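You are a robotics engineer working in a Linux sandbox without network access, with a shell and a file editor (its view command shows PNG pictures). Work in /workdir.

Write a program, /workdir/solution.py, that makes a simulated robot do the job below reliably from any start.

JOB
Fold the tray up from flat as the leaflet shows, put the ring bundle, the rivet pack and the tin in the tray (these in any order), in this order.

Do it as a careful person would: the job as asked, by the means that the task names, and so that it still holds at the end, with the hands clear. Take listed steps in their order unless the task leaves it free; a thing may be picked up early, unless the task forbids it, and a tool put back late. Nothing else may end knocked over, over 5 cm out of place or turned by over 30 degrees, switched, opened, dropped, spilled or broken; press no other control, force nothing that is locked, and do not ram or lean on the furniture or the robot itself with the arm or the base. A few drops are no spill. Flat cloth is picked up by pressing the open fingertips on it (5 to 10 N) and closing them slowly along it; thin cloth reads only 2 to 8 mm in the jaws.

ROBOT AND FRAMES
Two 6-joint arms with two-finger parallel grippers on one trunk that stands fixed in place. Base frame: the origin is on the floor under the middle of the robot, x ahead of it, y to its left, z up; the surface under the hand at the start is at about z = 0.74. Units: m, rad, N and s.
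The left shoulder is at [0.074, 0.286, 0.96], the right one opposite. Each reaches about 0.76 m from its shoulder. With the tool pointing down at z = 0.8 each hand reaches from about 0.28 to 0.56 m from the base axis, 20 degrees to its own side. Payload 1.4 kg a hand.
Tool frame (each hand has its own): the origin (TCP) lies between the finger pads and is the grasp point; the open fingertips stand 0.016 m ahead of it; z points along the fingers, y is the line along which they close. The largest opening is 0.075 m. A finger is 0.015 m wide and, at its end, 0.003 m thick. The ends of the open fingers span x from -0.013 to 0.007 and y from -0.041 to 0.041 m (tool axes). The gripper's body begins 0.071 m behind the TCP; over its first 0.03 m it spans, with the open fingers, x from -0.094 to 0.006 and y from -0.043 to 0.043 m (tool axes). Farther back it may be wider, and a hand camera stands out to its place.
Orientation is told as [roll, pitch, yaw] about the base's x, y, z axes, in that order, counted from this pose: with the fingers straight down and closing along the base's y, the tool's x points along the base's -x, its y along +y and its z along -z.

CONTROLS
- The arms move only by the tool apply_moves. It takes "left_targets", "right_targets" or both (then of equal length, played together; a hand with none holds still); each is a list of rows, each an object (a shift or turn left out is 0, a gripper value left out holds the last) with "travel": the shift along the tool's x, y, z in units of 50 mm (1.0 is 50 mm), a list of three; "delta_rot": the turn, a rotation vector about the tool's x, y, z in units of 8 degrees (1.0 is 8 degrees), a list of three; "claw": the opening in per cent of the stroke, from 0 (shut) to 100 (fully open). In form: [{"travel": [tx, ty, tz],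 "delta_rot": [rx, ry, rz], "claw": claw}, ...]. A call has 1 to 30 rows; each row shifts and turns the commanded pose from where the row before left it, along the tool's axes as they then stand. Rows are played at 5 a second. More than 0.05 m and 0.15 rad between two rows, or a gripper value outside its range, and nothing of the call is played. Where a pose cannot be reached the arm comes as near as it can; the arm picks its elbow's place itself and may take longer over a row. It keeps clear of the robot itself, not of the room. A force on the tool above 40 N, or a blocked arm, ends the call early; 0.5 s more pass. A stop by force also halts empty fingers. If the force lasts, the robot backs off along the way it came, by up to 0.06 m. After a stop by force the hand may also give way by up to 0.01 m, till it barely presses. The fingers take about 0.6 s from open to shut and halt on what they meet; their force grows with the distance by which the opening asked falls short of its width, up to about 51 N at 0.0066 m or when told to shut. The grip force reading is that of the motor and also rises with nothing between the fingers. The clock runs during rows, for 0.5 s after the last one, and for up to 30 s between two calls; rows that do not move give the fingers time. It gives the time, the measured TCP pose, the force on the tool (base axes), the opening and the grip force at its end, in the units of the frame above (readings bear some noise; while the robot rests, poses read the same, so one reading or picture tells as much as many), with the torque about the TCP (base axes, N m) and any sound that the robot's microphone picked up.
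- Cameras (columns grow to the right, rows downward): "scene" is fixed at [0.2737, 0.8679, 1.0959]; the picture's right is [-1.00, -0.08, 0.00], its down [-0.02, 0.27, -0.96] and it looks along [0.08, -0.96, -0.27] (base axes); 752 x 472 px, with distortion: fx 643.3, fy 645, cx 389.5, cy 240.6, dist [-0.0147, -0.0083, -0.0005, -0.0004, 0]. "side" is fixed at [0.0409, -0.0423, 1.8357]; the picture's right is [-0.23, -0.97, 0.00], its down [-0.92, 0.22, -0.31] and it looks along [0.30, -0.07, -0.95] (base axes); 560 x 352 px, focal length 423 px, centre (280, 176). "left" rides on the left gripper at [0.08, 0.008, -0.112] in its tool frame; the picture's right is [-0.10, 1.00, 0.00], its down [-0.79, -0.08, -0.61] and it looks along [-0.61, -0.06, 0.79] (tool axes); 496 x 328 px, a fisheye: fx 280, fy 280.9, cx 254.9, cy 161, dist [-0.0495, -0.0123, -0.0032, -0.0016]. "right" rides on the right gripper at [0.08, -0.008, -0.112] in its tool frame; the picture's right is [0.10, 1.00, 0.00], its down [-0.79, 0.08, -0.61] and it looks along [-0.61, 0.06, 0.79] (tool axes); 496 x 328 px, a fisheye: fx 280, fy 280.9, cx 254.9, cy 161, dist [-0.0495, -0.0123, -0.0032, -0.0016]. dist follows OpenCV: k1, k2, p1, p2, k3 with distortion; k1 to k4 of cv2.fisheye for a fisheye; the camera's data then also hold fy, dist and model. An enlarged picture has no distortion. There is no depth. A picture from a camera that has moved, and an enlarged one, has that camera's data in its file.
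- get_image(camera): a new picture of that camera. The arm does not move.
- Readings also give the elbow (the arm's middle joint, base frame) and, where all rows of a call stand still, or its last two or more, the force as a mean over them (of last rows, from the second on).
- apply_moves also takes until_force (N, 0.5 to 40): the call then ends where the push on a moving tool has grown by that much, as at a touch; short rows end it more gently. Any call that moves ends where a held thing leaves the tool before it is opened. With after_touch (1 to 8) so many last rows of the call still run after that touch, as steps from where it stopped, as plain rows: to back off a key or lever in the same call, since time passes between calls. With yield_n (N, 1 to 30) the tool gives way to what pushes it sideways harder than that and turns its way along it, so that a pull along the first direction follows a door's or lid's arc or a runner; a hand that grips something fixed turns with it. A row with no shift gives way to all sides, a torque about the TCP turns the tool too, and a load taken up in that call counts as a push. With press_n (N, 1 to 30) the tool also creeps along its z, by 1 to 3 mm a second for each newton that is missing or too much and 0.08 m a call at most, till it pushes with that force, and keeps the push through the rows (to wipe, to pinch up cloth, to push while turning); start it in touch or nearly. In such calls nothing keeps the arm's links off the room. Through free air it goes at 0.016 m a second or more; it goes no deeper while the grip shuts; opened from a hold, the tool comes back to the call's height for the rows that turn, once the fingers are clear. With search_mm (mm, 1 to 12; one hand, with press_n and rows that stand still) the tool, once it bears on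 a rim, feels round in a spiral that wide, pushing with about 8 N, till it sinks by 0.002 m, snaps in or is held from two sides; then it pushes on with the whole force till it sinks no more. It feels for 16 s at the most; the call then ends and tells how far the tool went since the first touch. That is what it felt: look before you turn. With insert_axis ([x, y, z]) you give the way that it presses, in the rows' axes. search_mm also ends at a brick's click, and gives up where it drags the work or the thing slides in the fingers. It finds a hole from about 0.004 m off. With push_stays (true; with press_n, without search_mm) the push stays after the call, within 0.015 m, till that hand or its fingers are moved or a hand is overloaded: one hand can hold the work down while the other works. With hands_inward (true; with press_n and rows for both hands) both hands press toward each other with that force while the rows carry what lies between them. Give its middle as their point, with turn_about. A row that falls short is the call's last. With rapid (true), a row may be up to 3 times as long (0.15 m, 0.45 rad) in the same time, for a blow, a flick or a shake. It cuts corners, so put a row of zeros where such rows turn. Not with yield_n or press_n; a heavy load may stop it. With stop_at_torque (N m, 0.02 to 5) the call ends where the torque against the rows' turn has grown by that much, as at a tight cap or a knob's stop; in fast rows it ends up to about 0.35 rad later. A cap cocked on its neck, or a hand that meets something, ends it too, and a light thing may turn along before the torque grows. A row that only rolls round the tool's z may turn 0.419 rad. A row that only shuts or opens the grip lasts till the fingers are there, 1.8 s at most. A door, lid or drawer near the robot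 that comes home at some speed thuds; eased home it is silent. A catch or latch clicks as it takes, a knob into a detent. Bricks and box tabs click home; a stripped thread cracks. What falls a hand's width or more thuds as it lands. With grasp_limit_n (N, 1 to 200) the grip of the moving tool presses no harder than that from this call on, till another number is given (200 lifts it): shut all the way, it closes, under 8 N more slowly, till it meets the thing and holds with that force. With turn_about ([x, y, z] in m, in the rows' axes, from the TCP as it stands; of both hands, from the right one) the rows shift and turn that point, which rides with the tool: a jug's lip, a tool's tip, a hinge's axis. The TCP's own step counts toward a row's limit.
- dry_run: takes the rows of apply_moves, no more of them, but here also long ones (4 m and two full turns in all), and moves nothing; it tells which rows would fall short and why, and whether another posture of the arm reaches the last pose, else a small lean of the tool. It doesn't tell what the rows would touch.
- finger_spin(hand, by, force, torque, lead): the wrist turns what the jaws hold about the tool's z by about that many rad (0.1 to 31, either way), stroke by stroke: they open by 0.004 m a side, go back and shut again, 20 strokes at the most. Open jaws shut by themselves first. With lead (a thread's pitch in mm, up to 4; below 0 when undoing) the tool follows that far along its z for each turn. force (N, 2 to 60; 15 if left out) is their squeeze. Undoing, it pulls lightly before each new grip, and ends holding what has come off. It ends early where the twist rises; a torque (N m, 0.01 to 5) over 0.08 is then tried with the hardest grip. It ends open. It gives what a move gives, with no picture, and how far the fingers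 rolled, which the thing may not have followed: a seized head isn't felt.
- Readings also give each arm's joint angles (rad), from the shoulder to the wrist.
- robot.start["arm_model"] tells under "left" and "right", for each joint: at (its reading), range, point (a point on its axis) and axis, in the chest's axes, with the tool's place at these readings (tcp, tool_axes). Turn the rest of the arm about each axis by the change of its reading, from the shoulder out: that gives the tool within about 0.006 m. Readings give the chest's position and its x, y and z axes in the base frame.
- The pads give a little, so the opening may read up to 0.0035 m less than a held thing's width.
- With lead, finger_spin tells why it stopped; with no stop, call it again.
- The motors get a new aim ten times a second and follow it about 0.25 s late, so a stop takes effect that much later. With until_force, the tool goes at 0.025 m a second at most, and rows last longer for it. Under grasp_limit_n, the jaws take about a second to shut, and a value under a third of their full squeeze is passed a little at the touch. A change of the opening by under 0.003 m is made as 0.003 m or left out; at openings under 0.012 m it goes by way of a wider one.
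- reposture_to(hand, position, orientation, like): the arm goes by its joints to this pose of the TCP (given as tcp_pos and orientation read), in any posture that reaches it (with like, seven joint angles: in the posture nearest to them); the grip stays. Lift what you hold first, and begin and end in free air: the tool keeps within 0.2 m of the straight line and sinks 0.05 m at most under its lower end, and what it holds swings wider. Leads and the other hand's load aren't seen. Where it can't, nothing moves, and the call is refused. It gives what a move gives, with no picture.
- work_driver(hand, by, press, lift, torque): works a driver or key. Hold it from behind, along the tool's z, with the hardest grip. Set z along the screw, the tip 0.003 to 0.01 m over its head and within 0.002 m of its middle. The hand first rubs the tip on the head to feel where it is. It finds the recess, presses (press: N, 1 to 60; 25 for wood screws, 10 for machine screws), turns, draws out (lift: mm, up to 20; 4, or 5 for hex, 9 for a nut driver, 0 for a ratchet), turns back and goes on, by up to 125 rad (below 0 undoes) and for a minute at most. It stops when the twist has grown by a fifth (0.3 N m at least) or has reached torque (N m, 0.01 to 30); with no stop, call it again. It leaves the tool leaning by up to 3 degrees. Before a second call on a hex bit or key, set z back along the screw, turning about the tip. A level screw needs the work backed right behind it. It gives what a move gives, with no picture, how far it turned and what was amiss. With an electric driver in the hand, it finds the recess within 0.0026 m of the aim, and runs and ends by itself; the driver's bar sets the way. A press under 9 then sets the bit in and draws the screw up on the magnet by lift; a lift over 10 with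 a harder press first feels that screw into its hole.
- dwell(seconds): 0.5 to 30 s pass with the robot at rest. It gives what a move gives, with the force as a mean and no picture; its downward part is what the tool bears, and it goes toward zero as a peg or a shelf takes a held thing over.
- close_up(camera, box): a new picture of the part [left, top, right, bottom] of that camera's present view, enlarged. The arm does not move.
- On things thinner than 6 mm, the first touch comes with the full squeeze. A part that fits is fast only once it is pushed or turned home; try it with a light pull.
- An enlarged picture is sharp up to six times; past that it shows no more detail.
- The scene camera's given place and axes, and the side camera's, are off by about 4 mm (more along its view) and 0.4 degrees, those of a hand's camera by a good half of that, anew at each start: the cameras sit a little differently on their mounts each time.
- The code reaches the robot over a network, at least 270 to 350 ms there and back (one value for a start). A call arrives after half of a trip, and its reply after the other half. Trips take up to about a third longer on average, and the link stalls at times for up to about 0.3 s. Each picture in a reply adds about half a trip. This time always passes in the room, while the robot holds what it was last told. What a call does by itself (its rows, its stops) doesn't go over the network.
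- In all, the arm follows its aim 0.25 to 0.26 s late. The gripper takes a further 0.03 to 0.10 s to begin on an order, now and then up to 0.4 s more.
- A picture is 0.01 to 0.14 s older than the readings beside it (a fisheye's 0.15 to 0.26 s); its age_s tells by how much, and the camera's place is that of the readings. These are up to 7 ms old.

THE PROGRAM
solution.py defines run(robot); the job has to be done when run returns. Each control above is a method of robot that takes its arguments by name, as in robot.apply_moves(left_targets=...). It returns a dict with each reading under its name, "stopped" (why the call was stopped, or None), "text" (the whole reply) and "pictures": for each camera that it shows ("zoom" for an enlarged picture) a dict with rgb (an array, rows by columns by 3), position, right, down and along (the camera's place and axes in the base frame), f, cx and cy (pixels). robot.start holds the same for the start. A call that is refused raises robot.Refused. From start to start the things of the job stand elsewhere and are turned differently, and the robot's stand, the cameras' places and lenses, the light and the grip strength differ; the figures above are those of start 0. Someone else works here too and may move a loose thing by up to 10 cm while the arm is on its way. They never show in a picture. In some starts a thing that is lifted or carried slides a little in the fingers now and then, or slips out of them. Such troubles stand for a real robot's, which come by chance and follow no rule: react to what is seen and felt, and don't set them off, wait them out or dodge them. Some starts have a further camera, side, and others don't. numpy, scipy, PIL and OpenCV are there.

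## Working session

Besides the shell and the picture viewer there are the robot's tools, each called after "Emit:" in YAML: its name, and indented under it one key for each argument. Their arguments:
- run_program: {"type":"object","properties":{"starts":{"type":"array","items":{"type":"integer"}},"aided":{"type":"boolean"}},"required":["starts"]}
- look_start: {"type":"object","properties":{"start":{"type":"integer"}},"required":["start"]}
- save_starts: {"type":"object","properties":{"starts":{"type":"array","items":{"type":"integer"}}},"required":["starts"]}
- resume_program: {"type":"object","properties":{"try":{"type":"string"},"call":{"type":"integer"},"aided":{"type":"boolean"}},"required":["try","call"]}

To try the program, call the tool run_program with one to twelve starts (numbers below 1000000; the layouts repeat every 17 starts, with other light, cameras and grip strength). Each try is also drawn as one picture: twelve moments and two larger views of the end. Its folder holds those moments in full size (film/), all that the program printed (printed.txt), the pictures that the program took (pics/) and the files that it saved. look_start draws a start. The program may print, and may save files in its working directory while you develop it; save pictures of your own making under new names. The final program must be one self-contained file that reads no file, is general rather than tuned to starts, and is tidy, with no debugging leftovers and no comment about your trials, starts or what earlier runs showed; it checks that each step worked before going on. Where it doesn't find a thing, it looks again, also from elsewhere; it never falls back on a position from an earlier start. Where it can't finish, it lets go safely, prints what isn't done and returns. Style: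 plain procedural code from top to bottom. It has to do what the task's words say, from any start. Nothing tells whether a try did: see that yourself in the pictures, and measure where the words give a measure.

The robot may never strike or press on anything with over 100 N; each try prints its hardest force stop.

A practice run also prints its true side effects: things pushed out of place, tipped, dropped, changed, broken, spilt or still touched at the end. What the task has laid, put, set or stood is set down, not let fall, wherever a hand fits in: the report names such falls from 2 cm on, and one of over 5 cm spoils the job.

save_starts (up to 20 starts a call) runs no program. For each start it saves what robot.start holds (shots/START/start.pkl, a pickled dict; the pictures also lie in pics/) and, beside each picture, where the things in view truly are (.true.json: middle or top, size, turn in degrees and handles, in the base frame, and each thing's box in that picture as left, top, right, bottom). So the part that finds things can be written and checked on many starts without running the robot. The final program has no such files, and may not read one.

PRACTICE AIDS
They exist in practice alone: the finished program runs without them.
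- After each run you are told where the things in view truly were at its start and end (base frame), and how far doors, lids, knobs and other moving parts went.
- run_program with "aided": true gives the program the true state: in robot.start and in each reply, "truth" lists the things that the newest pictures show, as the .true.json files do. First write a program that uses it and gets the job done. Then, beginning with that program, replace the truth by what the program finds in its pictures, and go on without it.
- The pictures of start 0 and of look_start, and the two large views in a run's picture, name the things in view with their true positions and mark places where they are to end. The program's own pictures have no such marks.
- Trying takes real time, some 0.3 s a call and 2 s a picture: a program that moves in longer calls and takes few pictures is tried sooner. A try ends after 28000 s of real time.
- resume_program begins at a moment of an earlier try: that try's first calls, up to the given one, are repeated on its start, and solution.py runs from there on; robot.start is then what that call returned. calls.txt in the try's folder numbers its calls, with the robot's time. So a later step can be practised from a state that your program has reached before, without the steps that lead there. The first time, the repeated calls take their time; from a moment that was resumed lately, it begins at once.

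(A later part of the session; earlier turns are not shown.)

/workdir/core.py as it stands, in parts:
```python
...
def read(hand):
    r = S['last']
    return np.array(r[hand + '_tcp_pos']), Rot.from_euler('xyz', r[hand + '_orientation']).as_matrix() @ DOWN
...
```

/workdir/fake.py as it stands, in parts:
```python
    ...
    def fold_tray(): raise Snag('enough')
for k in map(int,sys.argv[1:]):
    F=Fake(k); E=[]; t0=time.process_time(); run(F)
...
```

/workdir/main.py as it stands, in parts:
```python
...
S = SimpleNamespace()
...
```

```bash
cd /workdir && export OMP_NUM_THREADS=1 OPENBLAS_NUM_THREADS=1; python3 - <<'EOF'
s=open('fake.py').read()
s=s.replace("for k in map(int,sys.argv[1:]):","""if os.environ.get('GHOST'):
    _ft=fill_tray
    def fill_tray():
        S.things['rivet pack'].place=np.array([.13,.09,150.]); S.things['tin'].place=np.array([.78,-.5,0.]); _ft()
if os.environ.get('GONE'):
    _ft=fill_tray
    def fill_tray():
        F.things['rivet pack'].place=np.array([.74,-.1,0.]); _ft()
for k in map(int,sys.argv[1:]):""") if 'GHOST' not in s else s
open('fake.py','w').write(s)
EOF
( (GHOST=1 timeout 280 python3 fake.py 16; GONE=1 timeout 280 python3 fake.py 3) > f0.txt 2>&1 & (SLIP="0.2 0.1" timeout 280 python3 fake.py 16; SLIP="0.3 0.3 0.3" timeout 280 python3 fake.py 13) > f1.txt 2>&1; wait); cut -c1-200 f0.txt f1.txt
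```

```text
The tray is folded and the three things are in it.
16 sim 688 cpu 38 pics 76 home 0.385 look err [0.9 2.2 0.4 4.2 0.2] [[-1.0, 56.0], [1.0, -49.0], [0.0, 5.0]]
     tilt_up:1127 [0.591 0.047 0.109 0.006]
     release:1131 [ 0.467  0.044  0.107 -0.014]
Trouble as I put the rivet pack in the tray: the rivet pack is out of reach
Trouble as I put the rivet pack in the tray: the rivet pack is out of reach
Trouble as I put the rivet pack in the tray: the rivet pack is out of reach
Trouble as I put the rivet pack in the tray: the rivet pack is out of reach
Trouble as I put the rivet pack in the tray: the rivet pack is out of reach
Left for now: could not put the rivet pack in the tray.
Trouble as I put the rivet pack in the tray: the rivet pack is out of reach
Trouble as I put the rivet pack in the tray: the rivet pack is out of reach
Trouble as I put the rivet pack in the tray: the rivet pack is out of reach
Trouble as I put the rivet pack in the tray: the rivet pack is out of reach
Trouble as I put the rivet pack in the tray: the rivet pack is out of reach
Left for now: could not put the rivet pack in the tray.
Not done: put the rivet pack in the tray.
3 sim 890 cpu 56 pics 219 home 0.385 look err [1.  2.8 0.2 4.9 0.2] [[1.0, 57.0], [356.0, -100.0], [1.0, 5.0]]
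     tilt_up:1127 [ 0.382  0.028  0.177 -0.015]
     release:1131 [ 0.421  0.03   0.181 -0.004]
     raise_wall:1156 [0.471 0.021 0.207 0.091]
   slip [   0.421    0.186 -130.493]
Trouble as I put the ring bundle in the tray: stopped in row 18: the held thing left the tool
   slip [   0.394    0.098 -137.191]
Trouble as I put the ring bundle in the tray: stopped in row 11: the held thing left the tool
The tray is folded and the three things are in it.
16 sim 759 cpu 42 pics 72 home 0.385 look err [1.3 3.8 0.4 4.2 0.2] [[-1.0, 55.0], [1.0, -50.0], [-0.0, 3.0]]
     tilt_up:1127 [0.591 0.047 0.109 0.006]
     release:1131 [ 0.467  0.044  0.107 -0.014]
   slip [  0.344   0.206 -16.073]
Trouble as I put the ring bundle in the tray: stopped in row 13: the held thing left the tool
   slip [0.342 0.206 8.927]
Trouble as I put the ring bundle in the tray: stopped in row 2: the held thing left the tool
   slip [ 0.341  0.205 33.927]
Trouble as I put the ring bundle in the tray: stopped in row 2: the held thing left the tool
The tray is folded and the three things are in it.
13 sim 783 cpu 38 pics 75 home 0.385 look err [1.  1.2 0.3 3.1 0.2] [[2.0, 55.0], [-3.0, -50.0], [-0.0, 3.0]]
     bite:1122 [0.587 0.047 0.135 0.005]
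     set_down:1114 [0.587 0.045 0.135 0.005]
     tilt_up:1127 [ 0.237  0.048  0.135 -0.04 ]
     release:1131 [ 0.289  0.045  0.13  -0.035]
```

```bash
cd /workdir; cmp main.py solution.py && md5sum solution.py
```

```text
ef721c9d7c91130b8fc45530fc3043ff  solution.py
```

Emit:
run_program:
  starts: [2005,3001,3002,3003,3004,3005,3006,3007,3008,3009,3010,3011]
  aided: false

```text
start 2005: the program ran to its end; ended at 733 s after 330 calls; force stops 0; side effects: none; picture: runs/065_start2005/film.png
truly, at the start (base frame, m): tray middle [0.442, 0.181, 0.741], turned 88.0 degrees; ring bundle middle [0.541, 0.39, 0.761], turned -111.0 degrees; tray inside top [0.438, 0.181, 0.742], turned 88.0 degrees; rivet pack middle [0.568, -0.151, 0.756], turned -173.0 degrees; tin middle [0.478, -0.117, 0.756], turned 174.0 degrees; tray right back ear middle [0.356, 0.312, 0.741], turned to 0.0 degrees (shut 90.0, open 0.0); tray back wall middle [0.35, 0.184, 0.741], turned to 0.0 degrees (shut 90.0, open 0.0); tray right outer wall middle [0.447, 0.308, 0.741], turned to 0.0 degrees (shut 90.0, open 0.0); tray right wall top middle [0.448, 0.336, 0.741], turned to 0.0 degrees (shut 90.0, open 0.0); tray right inner wall middle [0.449, 0.364, 0.741], turned to 0.0 degrees (shut 90.0, open 0.0); tray left back ear middle [0.347, 0.057, 0.741], turned to 0.0 degrees (shut 90.0, open 0.0); tray right front ear middle [0.537, 0.305, 0.741], turned to 0.0 degrees (shut 90.0, open 0.0); tray left outer wall middle [0.438, 0.054, 0.741], turned to 0.0 degrees (shut 90.0, open 0.0); tray front wall middle [0.534, 0.178, 0.741], turned to 0.0 degrees (shut 90.0, open 0.0); tray left wall top middle [0.437, 0.026, 0.741], turned to 0.0 degrees (shut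 90.0, open 0.0); tray left inner wall middle [0.436, -0.002, 0.741], turned to 0.0 degrees (shut 90.0, open 0.0)
truly, at the end (base frame, m): tray middle [0.41, -0.007, 0.741], turned 90.0 degrees; ring bundle middle [0.412, 0.058, 0.763], turned -179.0 degrees; tray inside top [0.406, -0.007, 0.742], turned 90.0 degrees; rivet pack middle [0.41, -0.06, 0.758], turned 180.0 degrees; tin middle [0.405, 0.008, 0.758], turned -124.0 degrees; tray left wall top middle [0.409, -0.106, 0.793], turned to 88.6 degrees (shut 90.0, open 0.0); tray left back ear middle [0.372, -0.106, 0.766], turned to 89.6 degrees (shut 90.0, open 0.0); tray right wall top middle [0.411, 0.091, 0.793], turned to 88.4 degrees (shut 90.0, open 0.0); tray right back ear middle [0.374, 0.092, 0.766], turned to 89.6 degrees (shut 90.0, open 0.0); tray left outer wall middle [0.409, -0.108, 0.767], turned to 89.5 degrees (shut 90.0, open 0.0); tray left inner wall middle [0.409, -0.104, 0.767], turned to 91.8 degrees (shut 90.0, open 0.0); tray right outer wall middle [0.411, 0.094, 0.767], turned to 89.5 degrees (shut 90.0, open 0.0); tray right inner wall middle [0.411, 0.089, 0.767], turned to 90.8 degrees (shut 90.0, open 0.0); tray left front ear middle [0.446, -0.106, 0.766], turned to 89.6 degrees (shut 90.0, open 0.0); tray right front ear middle [0.448, 0.091, 0.766], turned to 89.6 degrees (shut 90.0, open 0.0); tray back wall middle [0.344, -0.007, 0.767], turned to 89.5 degrees (shut 90.0, open 0.0)
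truly, parts that move: tray right back ear turns from 90 (shut) to 0 (open) degrees: 0 at the start, -14.8 to 171.5 on the way, 89.6 at the end; tray back wall turns from 90 (shut) to 0 (open) degrees: 0 at the start, 0 to 144.9 on the way, 89.5 at the end; tray right outer wall turns from 90 (shut) to 0 (open) degrees: 0 at the start, 0 to 90.5 on the way, 89.5 at the end; tray right wall top turns from 90 (shut) to 0 (open) degrees: 0 at the start, 0 to 130.5 on the way, 88.4 at the end; tray right inner wall turns from 90 (shut) to 0 (open) degrees: 0 at the start, 0 to 102.7 on the way, 90.8 at the end; tray left back ear turns from 90 (shut) to 0 (open) degrees: 0 at the start, -14.8 to 167.5 on the way, 89.6 at the end; tray right front ear turns from 90 (shut) to 0 (open) degrees: 0 at the start, -5.9 to 169.7 on the way, 89.6 at the end; tray left outer wall turns from 90 (shut) to 0 (open) degrees: 0 at the start, 0 to 90.5 on the way, 89.5 at the end
The tray is folded and the three things are in it.

start 3001: the program ran to its end; ended at 740 s after 322 calls; force stops 0; side effects: none; picture: runs/065_start3001/film.png
truly, at the start (base frame, m): tray middle [0.387, 0.049, 0.741], turned -114.0 degrees; ring bundle middle [0.23, 0.241, 0.761], turned 176.0 degrees; tray inside top [0.391, 0.048, 0.742], turned -114.0 degrees; rivet pack middle [0.498, -0.154, 0.756], turned -112.0 degrees; tin middle [0.339, -0.24, 0.756], turned 1.0 degrees; tray right inner wall middle [0.311, -0.117, 0.741], turned to 0.0 degrees (shut 90.0, open 0.0); tray right wall top middle [0.323, -0.092, 0.741], turned to 0.0 degrees (shut 90.0, open 0.0); tray right outer wall middle [0.334, -0.066, 0.741], turned to 0.0 degrees (shut 90.0, open 0.0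); tray right back ear middle [0.417, -0.104, 0.741], turned to 0.0 degrees (shut 90.0, open 0.0); tray right front ear middle [0.252, -0.029, 0.741], turned to 0.0 degrees (shut 90.0, open 0.0); tray front wall middle [0.303, 0.088, 0.741], turned to 0.0 degrees (shut 90.0, open 0.0); tray back wall middle [0.471, 0.011, 0.741], turned to 0.0 degrees (shut 90.0, open 0.0); tray left front ear middle [0.358, 0.203, 0.741], turned to 0.0 degrees (shut 90.0, open 0.0); tray left outer wall middle [0.44, 0.165, 0.741], turned to 0.0 degrees (shut 90.0, open 0.0); tray left wall top middle [0.451, 0.191, 0.741], turned to 0.0 degrees (shut 90.0, open 0.0); tray left inner wall middle [0.463, 0.216, 0.741], turned to 0.0 degrees (shut 90.0, open 0.0)
truly, at the end (base frame, m): tray middle [0.39, 0.015, 0.741], turned -90.0 degrees; ring bundle middle [0.387, 0.067, 0.763], turned 178.0 degrees; tray inside top [0.394, 0.015, 0.742], turned -90.0 degrees; rivet pack middle [0.391, -0.033, 0.758], turned 180.0 degrees; tin middle [0.388, 0.02, 0.758], turned 56.0 degrees; tray right wall top middle [0.389, -0.084, 0.793], turned to 88.7 degrees (shut 90.0, open 0.0); tray right front ear middle [0.352, -0.083, 0.766], turned to 89.6 degrees (shut 90.0, open 0.0); tray left wall top middle [0.39, 0.114, 0.793], turned to 89.4 degrees (shut 90.0, open 0.0); tray right outer wall middle [0.389, -0.086, 0.767], turned to 89.5 degrees (shut 90.0, open 0.0); tray left front ear middle [0.353, 0.114, 0.766], turned to 89.6 degrees (shut 90.0, open 0.0); tray right inner wall middle [0.389, -0.081, 0.767], turned to 91.8 degrees (shut 90.0, open 0.0); tray left outer wall middle [0.39, 0.116, 0.767], turned to 89.5 degrees (shut 90.0, open 0.0); tray left inner wall middle [0.39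, 0.111, 0.767], turned to 89.8 degrees (shut 90.0, open 0.0); tray right back ear middle [0.426, -0.084, 0.766], turned to 89.6 degrees (shut 90.0, open 0.0); tray left back ear middle [0.427, 0.113, 0.766], turned to 89.6 degrees (shut 90.0, open 0.0); tray front wall middle [0.323, 0.015, 0.767], turned to 89.2 degrees (shut 90.0, open 0.0)
truly, parts that move: tray right inner wall turns from 90 (shut) to 0 (open) degrees: 0 at the start, 0 to 106.9 on the way, 91.8 at the end; tray right wall top turns from 90 (shut) to 0 (open) degrees: 0 at the start, 0 to 128.7 on the way, 88.7 at the end; tray right outer wall turns from 90 (shut) to 0 (open) degrees: 0 at the start, 0 to 90.5 on the way, 89.5 at the end; tray right back ear turns from 90 (shut) to 0 (open) degrees: 0 at the start, -12.1 to 170.2 on the way, 89.6 at the end; tray right front ear turns from 90 (shut) to 0 (open) degrees: 0 at the start, -16.6 to 167 on the way, 89.6 at the end; tray front wall turns from 90 (shut) to 0 (open) degrees: 0 at the start, 0 to 145.2 on the way, 89.2 at the end; tray back wall turns from 90 (shut) to 0 (open) degrees: 0 at the start, 0 to 143.5 on the way, 89.4 at the end; tray left front ear turns from 90 (shut) to 0 (open) degrees: 0 at the start, -16.6 to 168.8 on the way, 89.6 at the end
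The tray is folded and the three things are in it.

start 3002: the program ran to its end; ended at 686 s after 308 calls; force stops 0; side effects: none; picture: runs/065_start3002/film.png
truly, at the start (base frame, m): tray middle [0.42, 0.131, 0.741], turned 117.0 degrees; ring bundle middle [0.539, 0.491, 0.761], turned -161.0 degrees; tray inside top [0.416, 0.129, 0.742], turned 117.0 degrees; rivet pack middle [0.412, -0.174, 0.756], turned 125.0 degrees; tin middle [0.261, -0.232, 0.756], turned 53.0 degrees; tray right outer wall middle [0.363, 0.244, 0.741], turned to 0.0 degrees (shut 90.0, open 0.0); tray right back ear middle [0.282, 0.204, 0.741], turned to 0.0 degrees (shut 90.0, open 0.0); tray right wall top middle [0.35, 0.27, 0.741], turned to 0.0 degrees (shut 90.0, open 0.0); tray left back ear middle [0.396, -0.024, 0.741], turned to 0.0 degrees (shut 90.0, open 0.0); tray back wall middle [0.337, 0.09, 0.741], turned to 0.0 degrees (shut 90.0, open 0.0); tray right inner wall middle [0.338, 0.295, 0.741], turned to 0.0 degrees (shut 90.0, open 0.0); tray right front ear middle [0.444, 0.285, 0.741], turned to 0.0 degrees (shut 90.0, open 0.0); tray front wall middle [0.502, 0.172, 0.741], turned to 0.0 degrees (shut 90.0, open 0.0); tray left wall top middle [0.489, -0.008, 0.741], turned to 0.0 degrees (shut 90.0, open 0.0); tray left outer wall middle [0.477, 0.017, 0.741], turned to 0.0 degrees (shut 90.0, open 0.0); tray left inner wall middle [0.502, -0.033, 0.741], turned to 0.0 degrees (shut 90.0, open 0.0)
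truly, at the end (base frame, m): tray middle [0.386, 0.01, 0.741], turned 92.0 degrees; ring bundle middle [0.385, 0.064, 0.763], turned -177.0 degrees; tray inside top [0.382, 0.01, 0.742], turned 92.0 degrees; rivet pack middle [0.387, -0.041, 0.758], turned -178.0 degrees; tin middle [0.387, 0.015, 0.758], turned 83.0 degrees; tray left wall top middle [0.39, -0.088, 0.793], turned to 88.6 degrees (shut 90.0, open 0.0); tray right wall top middle [0.382, 0.109, 0.793], turned to 89.0 degrees (shut 90.0, open 0.0); tray left back ear middle [0.353, -0.09, 0.766], turned to 89.6 degrees (shut 90.0, open 0.0); tray right back ear middle [0.345, 0.107, 0.766], turned to 89.6 degrees (shut 90.0, open 0.0); tray left outer wall middle [0.39, -0.091, 0.767], turned to 89.5 degrees (shut 90.0, open 0.0); tray right outer wall middle [0.382, 0.111, 0.767], turned to 89.5 degrees (shut 90.0, open 0.0); tray left inner wall middle [0.389, -0.086, 0.767], turned to 90.6 degrees (shut 90.0, open 0.0); tray right inner wall middle [0.382, 0.106, 0.767], turned to 90.3 degrees (shut 90.0, open 0.0); tray left front ear middle [0.427, -0.087, 0.766], turned to 89.6 degrees (shut 90.0, open 0.0); tray right front ear middle [0.419, 0.11, 0.766], turned to 89.6 degrees (shut 90.0, open 0.0); tray back wall middle [0.32, 0.008, 0.767], turned to 89.7 degrees (shut 90.0, open 0.0)
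truly, parts that move: tray right outer wall turns from 90 (shut) to 0 (open) degrees: 0 at the start, 0 to 90.5 on the way, 89.5 at the end; tray right back ear turns from 90 (shut) to 0 (open) degrees: 0 at the start, -11.6 to 167.3 on the way, 89.6 at the end; tray right wall top turns from 90 (shut) to 0 (open) degrees: 0 at the start, 0 to 123.3 on the way, 89 at the end; tray left back ear turns from 90 (shut) to 0 (open) degrees: 0 at the start, -11.6 to 168.8 on the way, 89.6 at the end; tray back wall turns from 90 (shut) to 0 (open) degrees: 0 at the start, 0 to 143.3 on the way, 89.7 at the end; tray right inner wall turns from 90 (shut) to 0 (open) degrees: 0 at the start, 0 to 106 on the way, 90.3 at the end; tray right front ear turns from 90 (shut) to 0 (open) degrees: 0 at the start, -7.3 to 168.8 on the way, 89.6 at the end; tray front wall turns from 90 (shut) to 0 (open) degrees: 0 at the start, 0 to 141.2 on the way, 89.3 at the end
The tray is folded and the three things are in it.

start 3003: the program ran to its end; ended at 664 s after 291 calls; force stops 0; side effects: none; picture: runs/065_start3003/film.png
truly, at the start (base frame, m): tray middle [0.363, 0.011, 0.741], turned -79.0 degrees; ring bundle middle [0.554, 0.272, 0.761], turned 127.0 degrees; tray inside top [0.367, 0.011, 0.742], turned -79.0 degrees; rivet pack middle [0.51, -0.345, 0.756], turned -109.0 degrees; tin middle [0.318, -0.252, 0.756], turned 106.0 degrees; tray right inner wall middle [0.399, -0.169, 0.741], turned to 0.0 degrees (shut 90.0, open 0.0); tray right wall top middle [0.394, -0.141, 0.741], turned to 0.0 degrees (shut 90.0, open 0.0); tray right outer wall middle [0.388, -0.114, 0.741], turned to 0.0 degrees (shut 90.0, open 0.0); tray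 right front ear middle [0.299, -0.132, 0.741], turned to 0.0 degrees (shut 90.0, open 0.0); tray right back ear middle [0.477, -0.096, 0.741], turned to 0.0 degrees (shut 90.0, open 0.0); touch-up pen middle [0.365, 0.712, 0.817], turned -90.0 degrees; tray front wall middle [0.272, -0.008, 0.741], turned to 0.0 degrees (shut 90.0, open 0.0); tray back wall middle [0.453, 0.029, 0.741], turned to 0.0 degrees (shut 90.0, open 0.0); pen holder middle [0.366, 0.745, 0.773], turned -90.0 degrees; tray left inner wall middle [0.326, 0.19, 0.741], turned to 0.0 degrees (shut 90.0, open 0.0); tray left outer wall middle [0.337, 0.135, 0.741], turned to 0.0 degrees (shut 90.0, open 0.0)
truly, at the end (base frame, m): tray middle [0.399, -0.005, 0.741], turned -91.0 degrees; ring bundle middle [0.402, 0.051, 0.763], turned -179.0 degrees; tray inside top [0.403, -0.005, 0.742], turned -91.0 degrees; rivet pack middle [0.399, -0.052, 0.758], turned 179.0 degrees; tin middle [0.396, 0.002, 0.758], turned 166.0 degrees; tray left wall top middle [0.401, 0.094, 0.793], turned to 88.5 degrees (shut 90.0, open 0.0); tray right wall top middle [0.398, -0.104, 0.793], turned to 88.3 degrees (shut 90.0, open 0.0); tray left front ear middle [0.364, 0.094, 0.766], turned to 89.6 degrees (shut 90.0, open 0.0); tray right front ear middle [0.361, -0.103, 0.766], turned to 89.6 degrees (shut 90.0, open 0.0); tray left outer wall middle [0.401, 0.096, 0.767], turned to 89.5 degrees (shut 90.0, open 0.0); tray right outer wall middle [0.398, -0.106, 0.767], turned to 89.5 degrees (shut 90.0, open 0.0); tray left inner wall middle [0.401, 0.091, 0.767], turned to 90.7 degrees (shut 90.0, open 0.0); tray right inner wall middle [0.398, -0.101, 0.767], turned to 90.9 degrees (shut 90.0, open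 0.0); tray left back ear middle [0.438, 0.093, 0.766], turned to 89.6 degrees (shut 90.0, open 0.0); tray right back ear middle [0.435, -0.104, 0.766], turned to 89.6 degrees (shut 90.0, open 0.0); tray front wall middle [0.333, -0.004, 0.767], turned to 89.5 degrees (shut 90.0, open 0.0)
truly, parts that move: tray right inner wall turns from 90 (shut) to 0 (open) degrees: 0 at the start, 0 to 103.9 on the way, 90.9 at the end; tray right wall top turns from 90 (shut) to 0 (open) degrees: 0 at the start, 0 to 124.5 on the way, 88.3 at the end; tray right outer wall turns from 90 (shut) to 0 (open) degrees: 0 at the start, 0 to 90.5 on the way, 89.5 at the end; tray right front ear turns from 90 (shut) to 0 (open) degrees: 0 at the start, -26.6 to 168.7 on the way, 89.6 at the end; tray right back ear turns from 90 (shut) to 0 (open) degrees: 0 at the start, -8.8 to 170.5 on the way, 89.6 at the end; tray front wall turns from 90 (shut) to 0 (open) degrees: 0 at the start, 0 to 148.7 on the way, 89.5 at the end; tray back wall turns from 90 (shut) to 0 (open) degrees: 0 at the start, 0 to 141.9 on the way, 89.3 at the end; tray left inner wall turns from 90 (shut) to 0 (open) degrees: 0 at the start, 0 to 103.4 on the way, 90.7 at the end
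The tray is folded and the three things are in it.

start 3004: the program ran to its end; ended at 773 s after 339 calls; force stops 1, the hardest at 40 N; side effects: none; picture: runs/065_start3004/film.png
truly, at the start (base frame, m): tray middle [0.388, 0.101, 0.741], turned 20.0 degrees; ring bundle middle [0.4, 0.445, 0.761], turned 48.0 degrees; tray inside top [0.386, 0.105, 0.742], turned 20.0 degrees; rivet pack middle [0.457, -0.263, 0.756], turned 93.0 degrees; tin middle [0.531, -0.059, 0.756], turned -35.0 degrees; tray left front ear middle [0.298, -0.027, 0.741], turned to 0.0 degrees (shut 90.0, open 0.0); tray back wall middle [0.357, 0.188, 0.741], turned to 0.0 degrees (shut 90.0, open 0.0); tray left back ear middle [0.237, 0.144, 0.741], turned to 0.0 degrees (shut 90.0, open 0.0); tray front wall middle [0.419, 0.015, 0.741], turned to 0.0 degrees (shut 90.0, open 0.0); tray left outer wall middle [0.268, 0.059, 0.741], turned to 0.0 degrees (shut 90.0, open 0.0); tray left wall top middle [0.241, 0.049, 0.741], turned to 0.0 degrees (shut 90.0, open 0.0); tray left inner wall middle [0.215, 0.04, 0.741], turned to 0.0 degrees (shut 90.0, open 0.0); tray right back ear middle [0.477, 0.23, 0.741], turned to 0.0 degrees (shut 90.0, open 0.0); tray right outer wall middle [0.507, 0.144, 0.741], turned to 0.0 degrees (shut 90.0, open 0.0); tray right wall top middle [0.534, 0.154, 0.741], turned to 0.0 degrees (shut 90.0, open 0.0); tray right front ear middle [0.538, 0.059, 0.741], turned to 0.0 degrees (shut 90.0, open 0.0)
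truly, at the end (base frame, m): tray middle [0.401, -0.001, 0.741], turned 90.0 degrees; ring bundle middle [0.4, 0.051, 0.763], turned 1.0 degrees; tray inside top [0.397, -0.001, 0.742], turned 90.0 degrees; rivet pack middle [0.4, -0.051, 0.758], turned 0.0 degrees; tin middle [0.402, -0.003, 0.758], turned 25.0 degrees; tray left wall top middle [0.401, -0.1, 0.793], turned to 88.6 degrees (shut 90.0, open 0.0); tray right wall top middle [0.401, 0.098, 0.793], turned to 88.5 degrees (shut 90.0, open 0.0); tray left back ear middle [0.364, -0.099, 0.765], turned to 89.6 degrees (shut 90.0, open 0.0); tray right back ear middle [0.365, 0.098, 0.765], turned to 89.6 degrees (shut 90.0, open 0.0); tray left outer wall middle [0.401, -0.102, 0.767], turned to 89.5 degrees (shut 90.0, open 0.0); tray right outer wall middle [0.401, 0.1, 0.767], turned to 89.5 degrees (shut 90.0, open 0.0); tray left inner wall middle [0.401, -0.097, 0.767], turned to 91.9 degrees (shut 90.0, open 0.0); tray right inner wall middle [0.401, 0.095, 0.767], turned to 90.7 degrees (shut 90.0, open 0.0); tray left front ear middle [0.438, -0.1, 0.766], turned to 89.6 degrees (shut 90.0, open 0.0); tray right front ear middle [0.438, 0.098, 0.766], turned to 89.6 degrees (shut 90.0, open 0.0); tray back wall middle [0.335, -0.001, 0.767], turned to 90.6 degrees (shut 90.0, open 0.0)
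truly, parts that move: tray left front ear turns from 90 (shut) to 0 (open) degrees: 0 at the start, -11.4 to 171.9 on the way, 89.6 at the end; tray back wall turns from 90 (shut) to 0 (open) degrees: 0 at the start, 0 to 152.1 on the way, 90.6 at the end; tray left back ear turns from 90 (shut) to 0 (open) degrees: 0 at the start, -29.7 to 170.8 on the way, 89.6 at the end; tray front wall turns from 90 (shut) to 0 (open) degrees: 0 at the start, 0 to 143.2 on the way, 89.4 at the end; tray left outer wall turns from 90 (shut) to 0 (open) degrees: 0 at the start, 0 to 90.5 on the way, 89.5 at the end; tray left wall top turns from 90 (shut) to 0 (open) degrees: 0 at the start, 0 to 133.1 on the way, 88.6 at the end; tray left inner wall turns from 90 (shut) to 0 (open) degrees: 0 at the start, 0 to 106.8 on the way, 91.9 at the end; tray right back ear turns from 90 (shut) to 0 (open) degrees: 0 at the start, -29.7 to 172 on the way, 89.6 at the end
Trouble as I raise a long wall: stopped in row 5 (right hand): the force on the tool passed its limit at 40 N (the readings are from after the stop); the commanded pose is now the measured one
The tray is folded and the three things are in it.

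start 3005: the program ran to its end; ended at 708 s after 309 calls; force stops 0; side effects: none; picture: runs/065_start3005/film.png
truly, at the start (base frame, m): tray middle [0.44, 0.003, 0.741], turned -91.0 degrees; ring bundle middle [0.335, 0.347, 0.761], turned -79.0 degrees; tray inside top [0.444, 0.003, 0.742], turned -91.0 degrees; rivet pack middle [0.609, -0.258, 0.756], turned -86.0 degrees; tin middle [0.34, -0.293, 0.756], turned 132.0 degrees; tray left front ear middle [0.351, 0.132, 0.741], turned to 0.0 degrees (shut 90.0, open 0.0); tray right inner wall middle [0.437, -0.18, 0.741], turned to 0.0 degrees (shut 90.0, open 0.0); tray right front ear middle [0.347, -0.123, 0.741], turned to 0.0 degrees (shut 90.0, open 0.0); tray right wall top middle [0.437, -0.152, 0.741], turned to 0.0 degrees (shut 90.0, open 0.0); tray front wall middle [0.348, 0.004, 0.741], turned to 0.0 degrees (shut 90.0, open 0.0); tray right outer wall middle [0.438, -0.124, 0.741], turned to 0.0 degrees (shut 90.0, open 0.0); tray left outer wall middle [0.442, 0.13, 0.741], turned to 0.0 degrees (shut 90.0, open 0.0); tray left wall top middle [0.442, 0.158, 0.741], turned to 0.0 degrees (shut 90.0, open 0.0); tray left inner wall middle [0.443, 0.186, 0.741], turned to 0.0 degrees (shut 90.0, open 0.0); tray right back ear middle [0.528, -0.126, 0.741], turned to 0.0 degrees (shut 90.0, open 0.0); tray left back ear middle [0.532, 0.129, 0.741], turned to 0.0 degrees (shut 90.0, open 0.0)
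truly, at the end (base frame, m): tray middle [0.388, -0.001, 0.741], turned -90.0 degrees; ring bundle middle [0.39, 0.054, 0.763], turned -1.0 degrees; tray inside top [0.392, -0.001, 0.742], turned -90.0 degrees; rivet pack middle [0.387, -0.052, 0.758], turned -180.0 degrees; tin middle [0.382, 0.006, 0.758], turned -168.0 degrees; tray left wall top middle [0.388, 0.098, 0.793], turned to 88.5 degrees (shut 90.0, open 0.0); tray right wall top middle [0.388, -0.099, 0.793], turned to 88.4 degrees (shut 90.0, open 0.0); tray left front ear middle [0.351, 0.098, 0.766], turned to 89.6 degrees (shut 90.0, open 0.0); tray left outer wall middle [0.388, 0.1, 0.767], turned to 89.5 degrees (shut 90.0, open 0.0); tray right outer wall middle [0.388, -0.102, 0.767], turned to 89.5 degrees (shut 90.0, open 0.0); tray left inner wall middle [0.388, 0.095, 0.767], turned to 90.7 degrees (shut 90.0, open 0.0); tray right inner wall middle [0.388, -0.096, 0.767], turned to 90.8 degrees (shut 90.0, open 0.0); tray left back ear middle [0.425, 0.098, 0.766], turned to 89.6 degrees (shut 90.0, open 0.0); tray right back ear middle [0.425, -0.099, 0.766], turned to 89.6 degrees (shut 90.0, open 0.0); tray front wall middle [0.322, -0.001, 0.767], turned to 89.8 degrees (shut 90.0, open 0.0); tray back wall middle [0.454, -0.001, 0.767], turned to 89.3 degrees (shut 90.0, open 0.0)
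truly, parts that move: tray left front ear turns from 90 (shut) to 0 (open) degrees: 0 at the start, -6.5 to 166.2 on the way, 89.6 at the end; tray right inner wall turns from 90 (shut) to 0 (open) degrees: 0 at the start, 0 to 102.4 on the way, 90.8 at the end; tray right front ear turns from 90 (shut) to 0 (open) degrees: 0 at the start, -6.5 to 171 on the way, 89.6 at the end; tray right wall top turns from 90 (shut) to 0 (open) degrees: 0 at the start, 0 to 124.9 on the way, 88.4 at the end; tray front wall turns from 90 (shut) to 0 (open) degrees: 0 at the start, 0 to 140.8 on the way, 89.8 at the end; tray right outer wall turns from 90 (shut) to 0 (open) degrees: 0 at the start, 0 to 90.5 on the way, 89.5 at the end; tray left outer wall turns from 90 (shut) to 0 (open) degrees: 0 at the start, 0 to 90.5 on the way, 89.5 at the end; tray left wall top turns from 90 (shut) to 0 (open) degrees: 0 at the start, 0 to 127.7 on the way, 88.5 at the end
The tray is folded and the three things are in it.

start 3006: the program ran to its end; ended at 751 s after 316 calls; force stops 0; side effects: none; picture: runs/065_start3006/film.png
truly, at the start (base frame, m): tray middle [0.437, 0.049, 0.741], turned 78.0 degrees; ring bundle middle [0.339, 0.39, 0.761], turned 65.0 degrees; tray inside top [0.433, 0.05, 0.742], turned 78.0 degrees; rivet pack middle [0.618, -0.022, 0.756], turned 107.0 degrees; tin middle [0.303, -0.169, 0.756], turned -164.0 degrees; tray left back ear middle [0.323, -0.058, 0.741], turned to 0.0 degrees (shut 90.0, open 0.0); tray right back ear middle [0.374, 0.192, 0.741], turned to 0.0 degrees (shut 90.0, open 0.0); tray back wall middle [0.347, 0.068, 0.741], turned to 0.0 degrees (shut 90.0, open 0.0); tray left outer wall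 middle [0.412, -0.075, 0.741], turned to 0.0 degrees (shut 90.0, open 0.0); tray left wall top middle [0.406, -0.103, 0.741], turned to 0.0 degrees (shut 90.0, open 0.0); tray left inner wall middle [0.4, -0.13, 0.741], turned to 0.0 degrees (shut 90.0, open 0.0); tray right outer wall middle [0.462, 0.174, 0.741], turned to 0.0 degrees (shut 90.0, open 0.0); tray right wall top middle [0.468, 0.201, 0.741], turned to 0.0 degrees (shut 90.0, open 0.0); tray right inner wall middle [0.474, 0.229, 0.741], turned to 0.0 degrees (shut 90.0, open 0.0); tray left front ear middle [0.5, -0.094, 0.741], turned to 0.0 degrees (shut 90.0, open 0.0); tray right front ear middle [0.551, 0.156, 0.741], turned to 0.0 degrees (shut 90.0, open 0.0)
truly, at the end (base frame, m): tray middle [0.386, 0.003, 0.741], turned 87.0 degrees; ring bundle middle [0.386, 0.058, 0.763], turned -4.0 degrees; tray inside top [0.382, 0.003, 0.742], turned 87.0 degrees; rivet pack middle [0.381, -0.047, 0.758], turned 178.0 degrees; tin middle [0.386, 0.007, 0.758], turned -106.0 degrees; tray right wall top middle [0.391, 0.101, 0.793], turned to 88.7 degrees (shut 90.0, open 0.0); tray left wall top middle [0.381, -0.096, 0.793], turned to 88.8 degrees (shut 90.0, open 0.0); tray right back ear middle [0.354, 0.103, 0.765], turned to 89.6 degrees (shut 90.0, open 0.0); tray left back ear middle [0.344, -0.094, 0.765], turned to 89.6 degrees (shut 90.0, open 0.0); tray right outer wall middle [0.391, 0.104, 0.767], turned to 89.5 degrees (shut 90.0, open 0.0); tray left outer wall middle [0.381, -0.098, 0.767], turned to 89.5 degrees (shut 90.0, open 0.0); tray right inner wall middle [0.39, 0.099, 0.767], turned to 90.5 degrees (shut 90.0, open 0.0); tray left inner wall middle [0.381, -0.094, 0.767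], turned to 91.6 degrees (shut 90.0, open 0.0); tray right front ear middle [0.427, 0.099, 0.766], turned to 89.6 degrees (shut 90.0, open 0.0); tray left front ear middle [0.418, -0.098, 0.766], turned to 89.6 degrees (shut 90.0, open 0.0); tray back wall middle [0.32, 0.006, 0.767], turned to 90.1 degrees (shut 90.0, open 0.0)
truly, parts that move: tray left back ear turns from 90 (shut) to 0 (open) degrees: 0 at the start, -17.5 to 168.6 on the way, 89.6 at the end; tray right back ear turns from 90 (shut) to 0 (open) degrees: 0 at the start, -17.5 to 168.7 on the way, 89.6 at the end; tray back wall turns from 90 (shut) to 0 (open) degrees: 0 at the start, 0 to 145.5 on the way, 90.1 at the end; tray left outer wall turns from 90 (shut) to 0 (open) degrees: 0 at the start, 0 to 90.5 on the way, 89.5 at the end; tray left wall top turns from 90 (shut) to 0 (open) degrees: 0 at the start, 0 to 128.4 on the way, 88.8 at the end; tray left inner wall turns from 90 (shut) to 0 (open) degrees: 0 at the start, 0 to 105.8 on the way, 91.6 at the end; tray right outer wall turns from 90 (shut) to 0 (open) degrees: 0 at the start, 0 to 90.5 on the way, 89.5 at the end; tray right wall top turns from 90 (shut) to 0 (open) degrees: 0 at the start, 0 to 130.2 on the way, 88.7 at the end
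Trouble as I put the rivet pack in the tray: stopped in row 4 (left hand): the held thing left the tool; the commanded pose is now the measured one
The tray is folded and the three things are in it.

start 3007: the program ran to its end; ended at 745 s after 323 calls; force stops 0; side effects: none; picture: runs/065_start3007/film.png
truly, at the start (base frame, m): tray middle [0.317, -0.12, 0.741], turned -61.0 degrees; ring bundle middle [0.272, 0.271, 0.761], turned 23.0 degrees; tray inside top [0.32, -0.118, 0.742], turned -61.0 degrees; rivet pack middle [0.502, -0.309, 0.756], turned -29.0 degrees; tin middle [0.306, -0.348, 0.756], turned -127.0 degrees; tray left wall top middle [0.242, 0.017, 0.741], turned to 0.0 degrees (shut 90.0, open 0.0); tray left outer wall middle [0.256, -0.008, 0.741], turned to 0.0 degrees (shut 90.0, open 0.0); tray left inner wall middle [0.229, 0.041, 0.741], turned to 0.0 degrees (shut 90.0, open 0.0); tray left back ear middle [0.335, 0.036, 0.741], turned to 0.0 degrees (shut 90.0, open 0.0); tray right front ear middle [0.298, -0.275, 0.741], turned to 0.0 degrees (shut 90.0, open 0.0); tray left front ear middle [0.176, -0.051, 0.741], turned to 0.0 degrees (shut 90.0, open 0.0); tray right outer wall middle [0.377, -0.231, 0.741], turned to 0.0 degrees (shut 90.0, open 0.0); tray right wall top middle [0.391, -0.256, 0.741], turned to 0.0 degrees (shut 90.0, open 0.0); tray back wall middle [0.397, -0.076, 0.741], turned to 0.0 degrees (shut 90.0, open 0.0); tray right inner wall middle [0.404, -0.281, 0.741], turned to 0.0 degrees (shut 90.0, open 0.0); tray front wall middle [0.236, -0.163, 0.741], turned to 0.0 degrees (shut 90.0, open 0.0)
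truly, at the end (base frame, m): tray middle [0.388, -0.001, 0.741], turned -88.0 degrees; ring bundle middle [0.385, 0.053, 0.763], turned 4.0 degrees; tray inside top [0.392, 0.0, 0.742], turned -88.0 degrees; rivet pack middle [0.391, -0.049, 0.758], turned 3.0 degrees; tin middle [0.387, 0.001, 0.758], turned -63.0 degrees; tray left wall top middle [0.384, 0.098, 0.793], turned to 88.6 degrees (shut 90.0, open 0.0); tray right wall top middle [0.393, -0.099, 0.793], turned to 88.4 degrees (shut 90.0, open 0.0); tray right front ear middle [0.356, -0.101, 0.766], turned to 89.6 degrees (shut 90.0, open 0.0); tray left front ear middle [0.347, 0.096, 0.766], turned to 89.6 degrees (shut 90.0, open 0.0); tray left outer wall middle [0.384, 0.1, 0.767], turned to 89.5 degrees (shut 90.0, open 0.0); tray right outer wall middle [0.393, -0.102, 0.767], turned to 89.5 degrees (shut 90.0, open 0.0); tray left inner wall middle [0.384, 0.096, 0.767], turned to 91.7 degrees (shut 90.0, open 0.0); tray right inner wall middle [0.393, -0.096, 0.767], turned to 90.8 degrees (shut 90.0, open 0.0); tray left back ear middle [0.421, 0.1, 0.766], turned to 89.6 degrees (shut 90.0, open 0.0); tray right back ear middle [0.43, -0.097, 0.766], turned to 89.6 degrees (shut 90.0, open 0.0); touch-up pen middle [0.315, 0.662, 0.817], turned -90.0 degrees
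truly, parts that move: tray left wall top turns from 90 (shut) to 0 (open) degrees: 0 at the start, 0 to 129.9 on the way, 88.6 at the end; tray left outer wall turns from 90 (shut) to 0 (open) degrees: 0 at the start, 0 to 90.5 on the way, 89.5 at the end; tray left inner wall turns from 90 (shut) to 0 (open) degrees: 0 at the start, 0 to 105.4 on the way, 91.7 at the end; tray left back ear turns from 90 (shut) to 0 (open) degrees: 0 at the start, -7.3 to 170 on the way, 89.6 at the end; tray right front ear turns from 90 (shut) to 0 (open) degrees: 0 at the start, -17.7 to 170.4 on the way, 89.6 at the end; tray left front ear turns from 90 (shut) to 0 (open) degrees: 0 at the start, -17.7 to 168.4 on the way, 89.6 at the end; tray right outer wall turns from 90 (shut) to 0 (open) degrees: 0 at the start, 0 to 90.5 on the way, 89.5 at the end; tray right wall top turns from 90 (shut) to 0 (open) degrees: 0 at the start, 0 to 128.8 on the way, 88.4 at the end
The tray is folded and the three things are in it.

start 3008: the program ran to its end; ended at 772 s after 326 calls; force stops 0; side effects: none; picture: runs/065_start3008/film.png
truly, at the start (base frame, m): tray middle [0.442, 0.181, 0.741], turned 88.0 degrees; ring bundle middle [0.541, 0.39, 0.761], turned -111.0 degrees; tray inside top [0.438, 0.181, 0.742], turned 88.0 degrees; rivet pack middle [0.568, -0.151, 0.756], turned -174.0 degrees; tin middle [0.478, -0.117, 0.756], turned 174.0 degrees; tray right back ear middle [0.356, 0.312, 0.741], turned to 0.0 degrees (shut 90.0, open 0.0); tray right outer wall middle [0.447, 0.308, 0.741], turned to 0.0 degrees (shut 90.0, open 0.0); tray right wall top middle [0.448, 0.336, 0.741], turned to 0.0 degrees (shut 90.0, open 0.0); tray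 back wall middle [0.35, 0.184, 0.741], turned to 0.0 degrees (shut 90.0, open 0.0); tray right inner wall middle [0.449, 0.364, 0.741], turned to 0.0 degrees (shut 90.0, open 0.0); tray right front ear middle [0.537, 0.305, 0.741], turned to 0.0 degrees (shut 90.0, open 0.0); tray front wall middle [0.534, 0.178, 0.741], turned to 0.0 degrees (shut 90.0, open 0.0); tray left back ear middle [0.347, 0.057, 0.741], turned to 0.0 degrees (shut 90.0, open 0.0); tray left outer wall middle [0.438, 0.054, 0.741], turned to 0.0 degrees (shut 90.0, open 0.0); tray left wall top middle [0.437, 0.026, 0.741], turned to 0.0 degrees (shut 90.0, open 0.0); tray left front ear middle [0.528, 0.05, 0.741], turned to 0.0 degrees (shut 90.0, open 0.0)
truly, at the end (base frame, m): tray middle [0.409, -0.004, 0.741], turned 90.0 degrees; ring bundle middle [0.411, 0.047, 0.763], turned -177.0 degrees; tray inside top [0.405, -0.004, 0.742], turned 90.0 degrees; rivet pack middle [0.41, -0.056, 0.758], turned -180.0 degrees; tin middle [0.412, -0.009, 0.758], turned -126.0 degrees; tray right wall top middle [0.409, 0.095, 0.793], turned to 88.1 degrees (shut 90.0, open 0.0); tray left wall top middle [0.41, -0.102, 0.793], turned to 89.1 degrees (shut 90.0, open 0.0); tray right back ear middle [0.372, 0.095, 0.766], turned to 89.6 degrees (shut 90.0, open 0.0); tray left back ear middle [0.373, -0.102, 0.766], turned to 89.6 degrees (shut 90.0, open 0.0); tray right outer wall middle [0.409, 0.097, 0.767], turned to 89.5 degrees (shut 90.0, open 0.0); tray left outer wall middle [0.41, -0.105, 0.767], turned to 89.5 degrees (shut 90.0, open 0.0); tray right inner wall middle [0.409, 0.093, 0.768], turned to 92.1 degrees (shut 90.0, open 0.0); tray left inner wall middle [0.41, -0.1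, 0.767], turned to 91.3 degrees (shut 90.0, open 0.0); tray right front ear middle [0.446, 0.095, 0.766], turned to 89.6 degrees (shut 90.0, open 0.0); tray left front ear middle [0.447, -0.102, 0.766], turned to 89.6 degrees (shut 90.0, open 0.0); tray back wall middle [0.343, -0.004, 0.767], turned to 89.6 degrees (shut 90.0, open 0.0)
truly, parts that move: tray right back ear turns from 90 (shut) to 0 (open) degrees: 0 at the start, -19.8 to 169.8 on the way, 89.6 at the end; tray right outer wall turns from 90 (shut) to 0 (open) degrees: 0 at the start, 0 to 90.5 on the way, 89.5 at the end; tray right wall top turns from 90 (shut) to 0 (open) degrees: 0 at the start, 0 to 133 on the way, 88.1 at the end; tray back wall turns from 90 (shut) to 0 (open) degrees: 0 at the start, 0 to 146.3 on the way, 89.6 at the end; tray right inner wall turns from 90 (shut) to 0 (open) degrees: 0 at the start, 0 to 106.3 on the way, 92.1 at the end; tray right front ear turns from 90 (shut) to 0 (open) degrees: 0 at the start, -2 to 171.3 on the way, 89.6 at the end; tray front wall turns from 90 (shut) to 0 (open) degrees: 0 at the start, 0 to 138.2 on the way, 89.4 at the end; tray left back ear turns from 90 (shut) to 0 (open) degrees: 0 at the start, -19.8 to 167.6 on the way, 89.6 at the end
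The tray is folded and the three things are in it.

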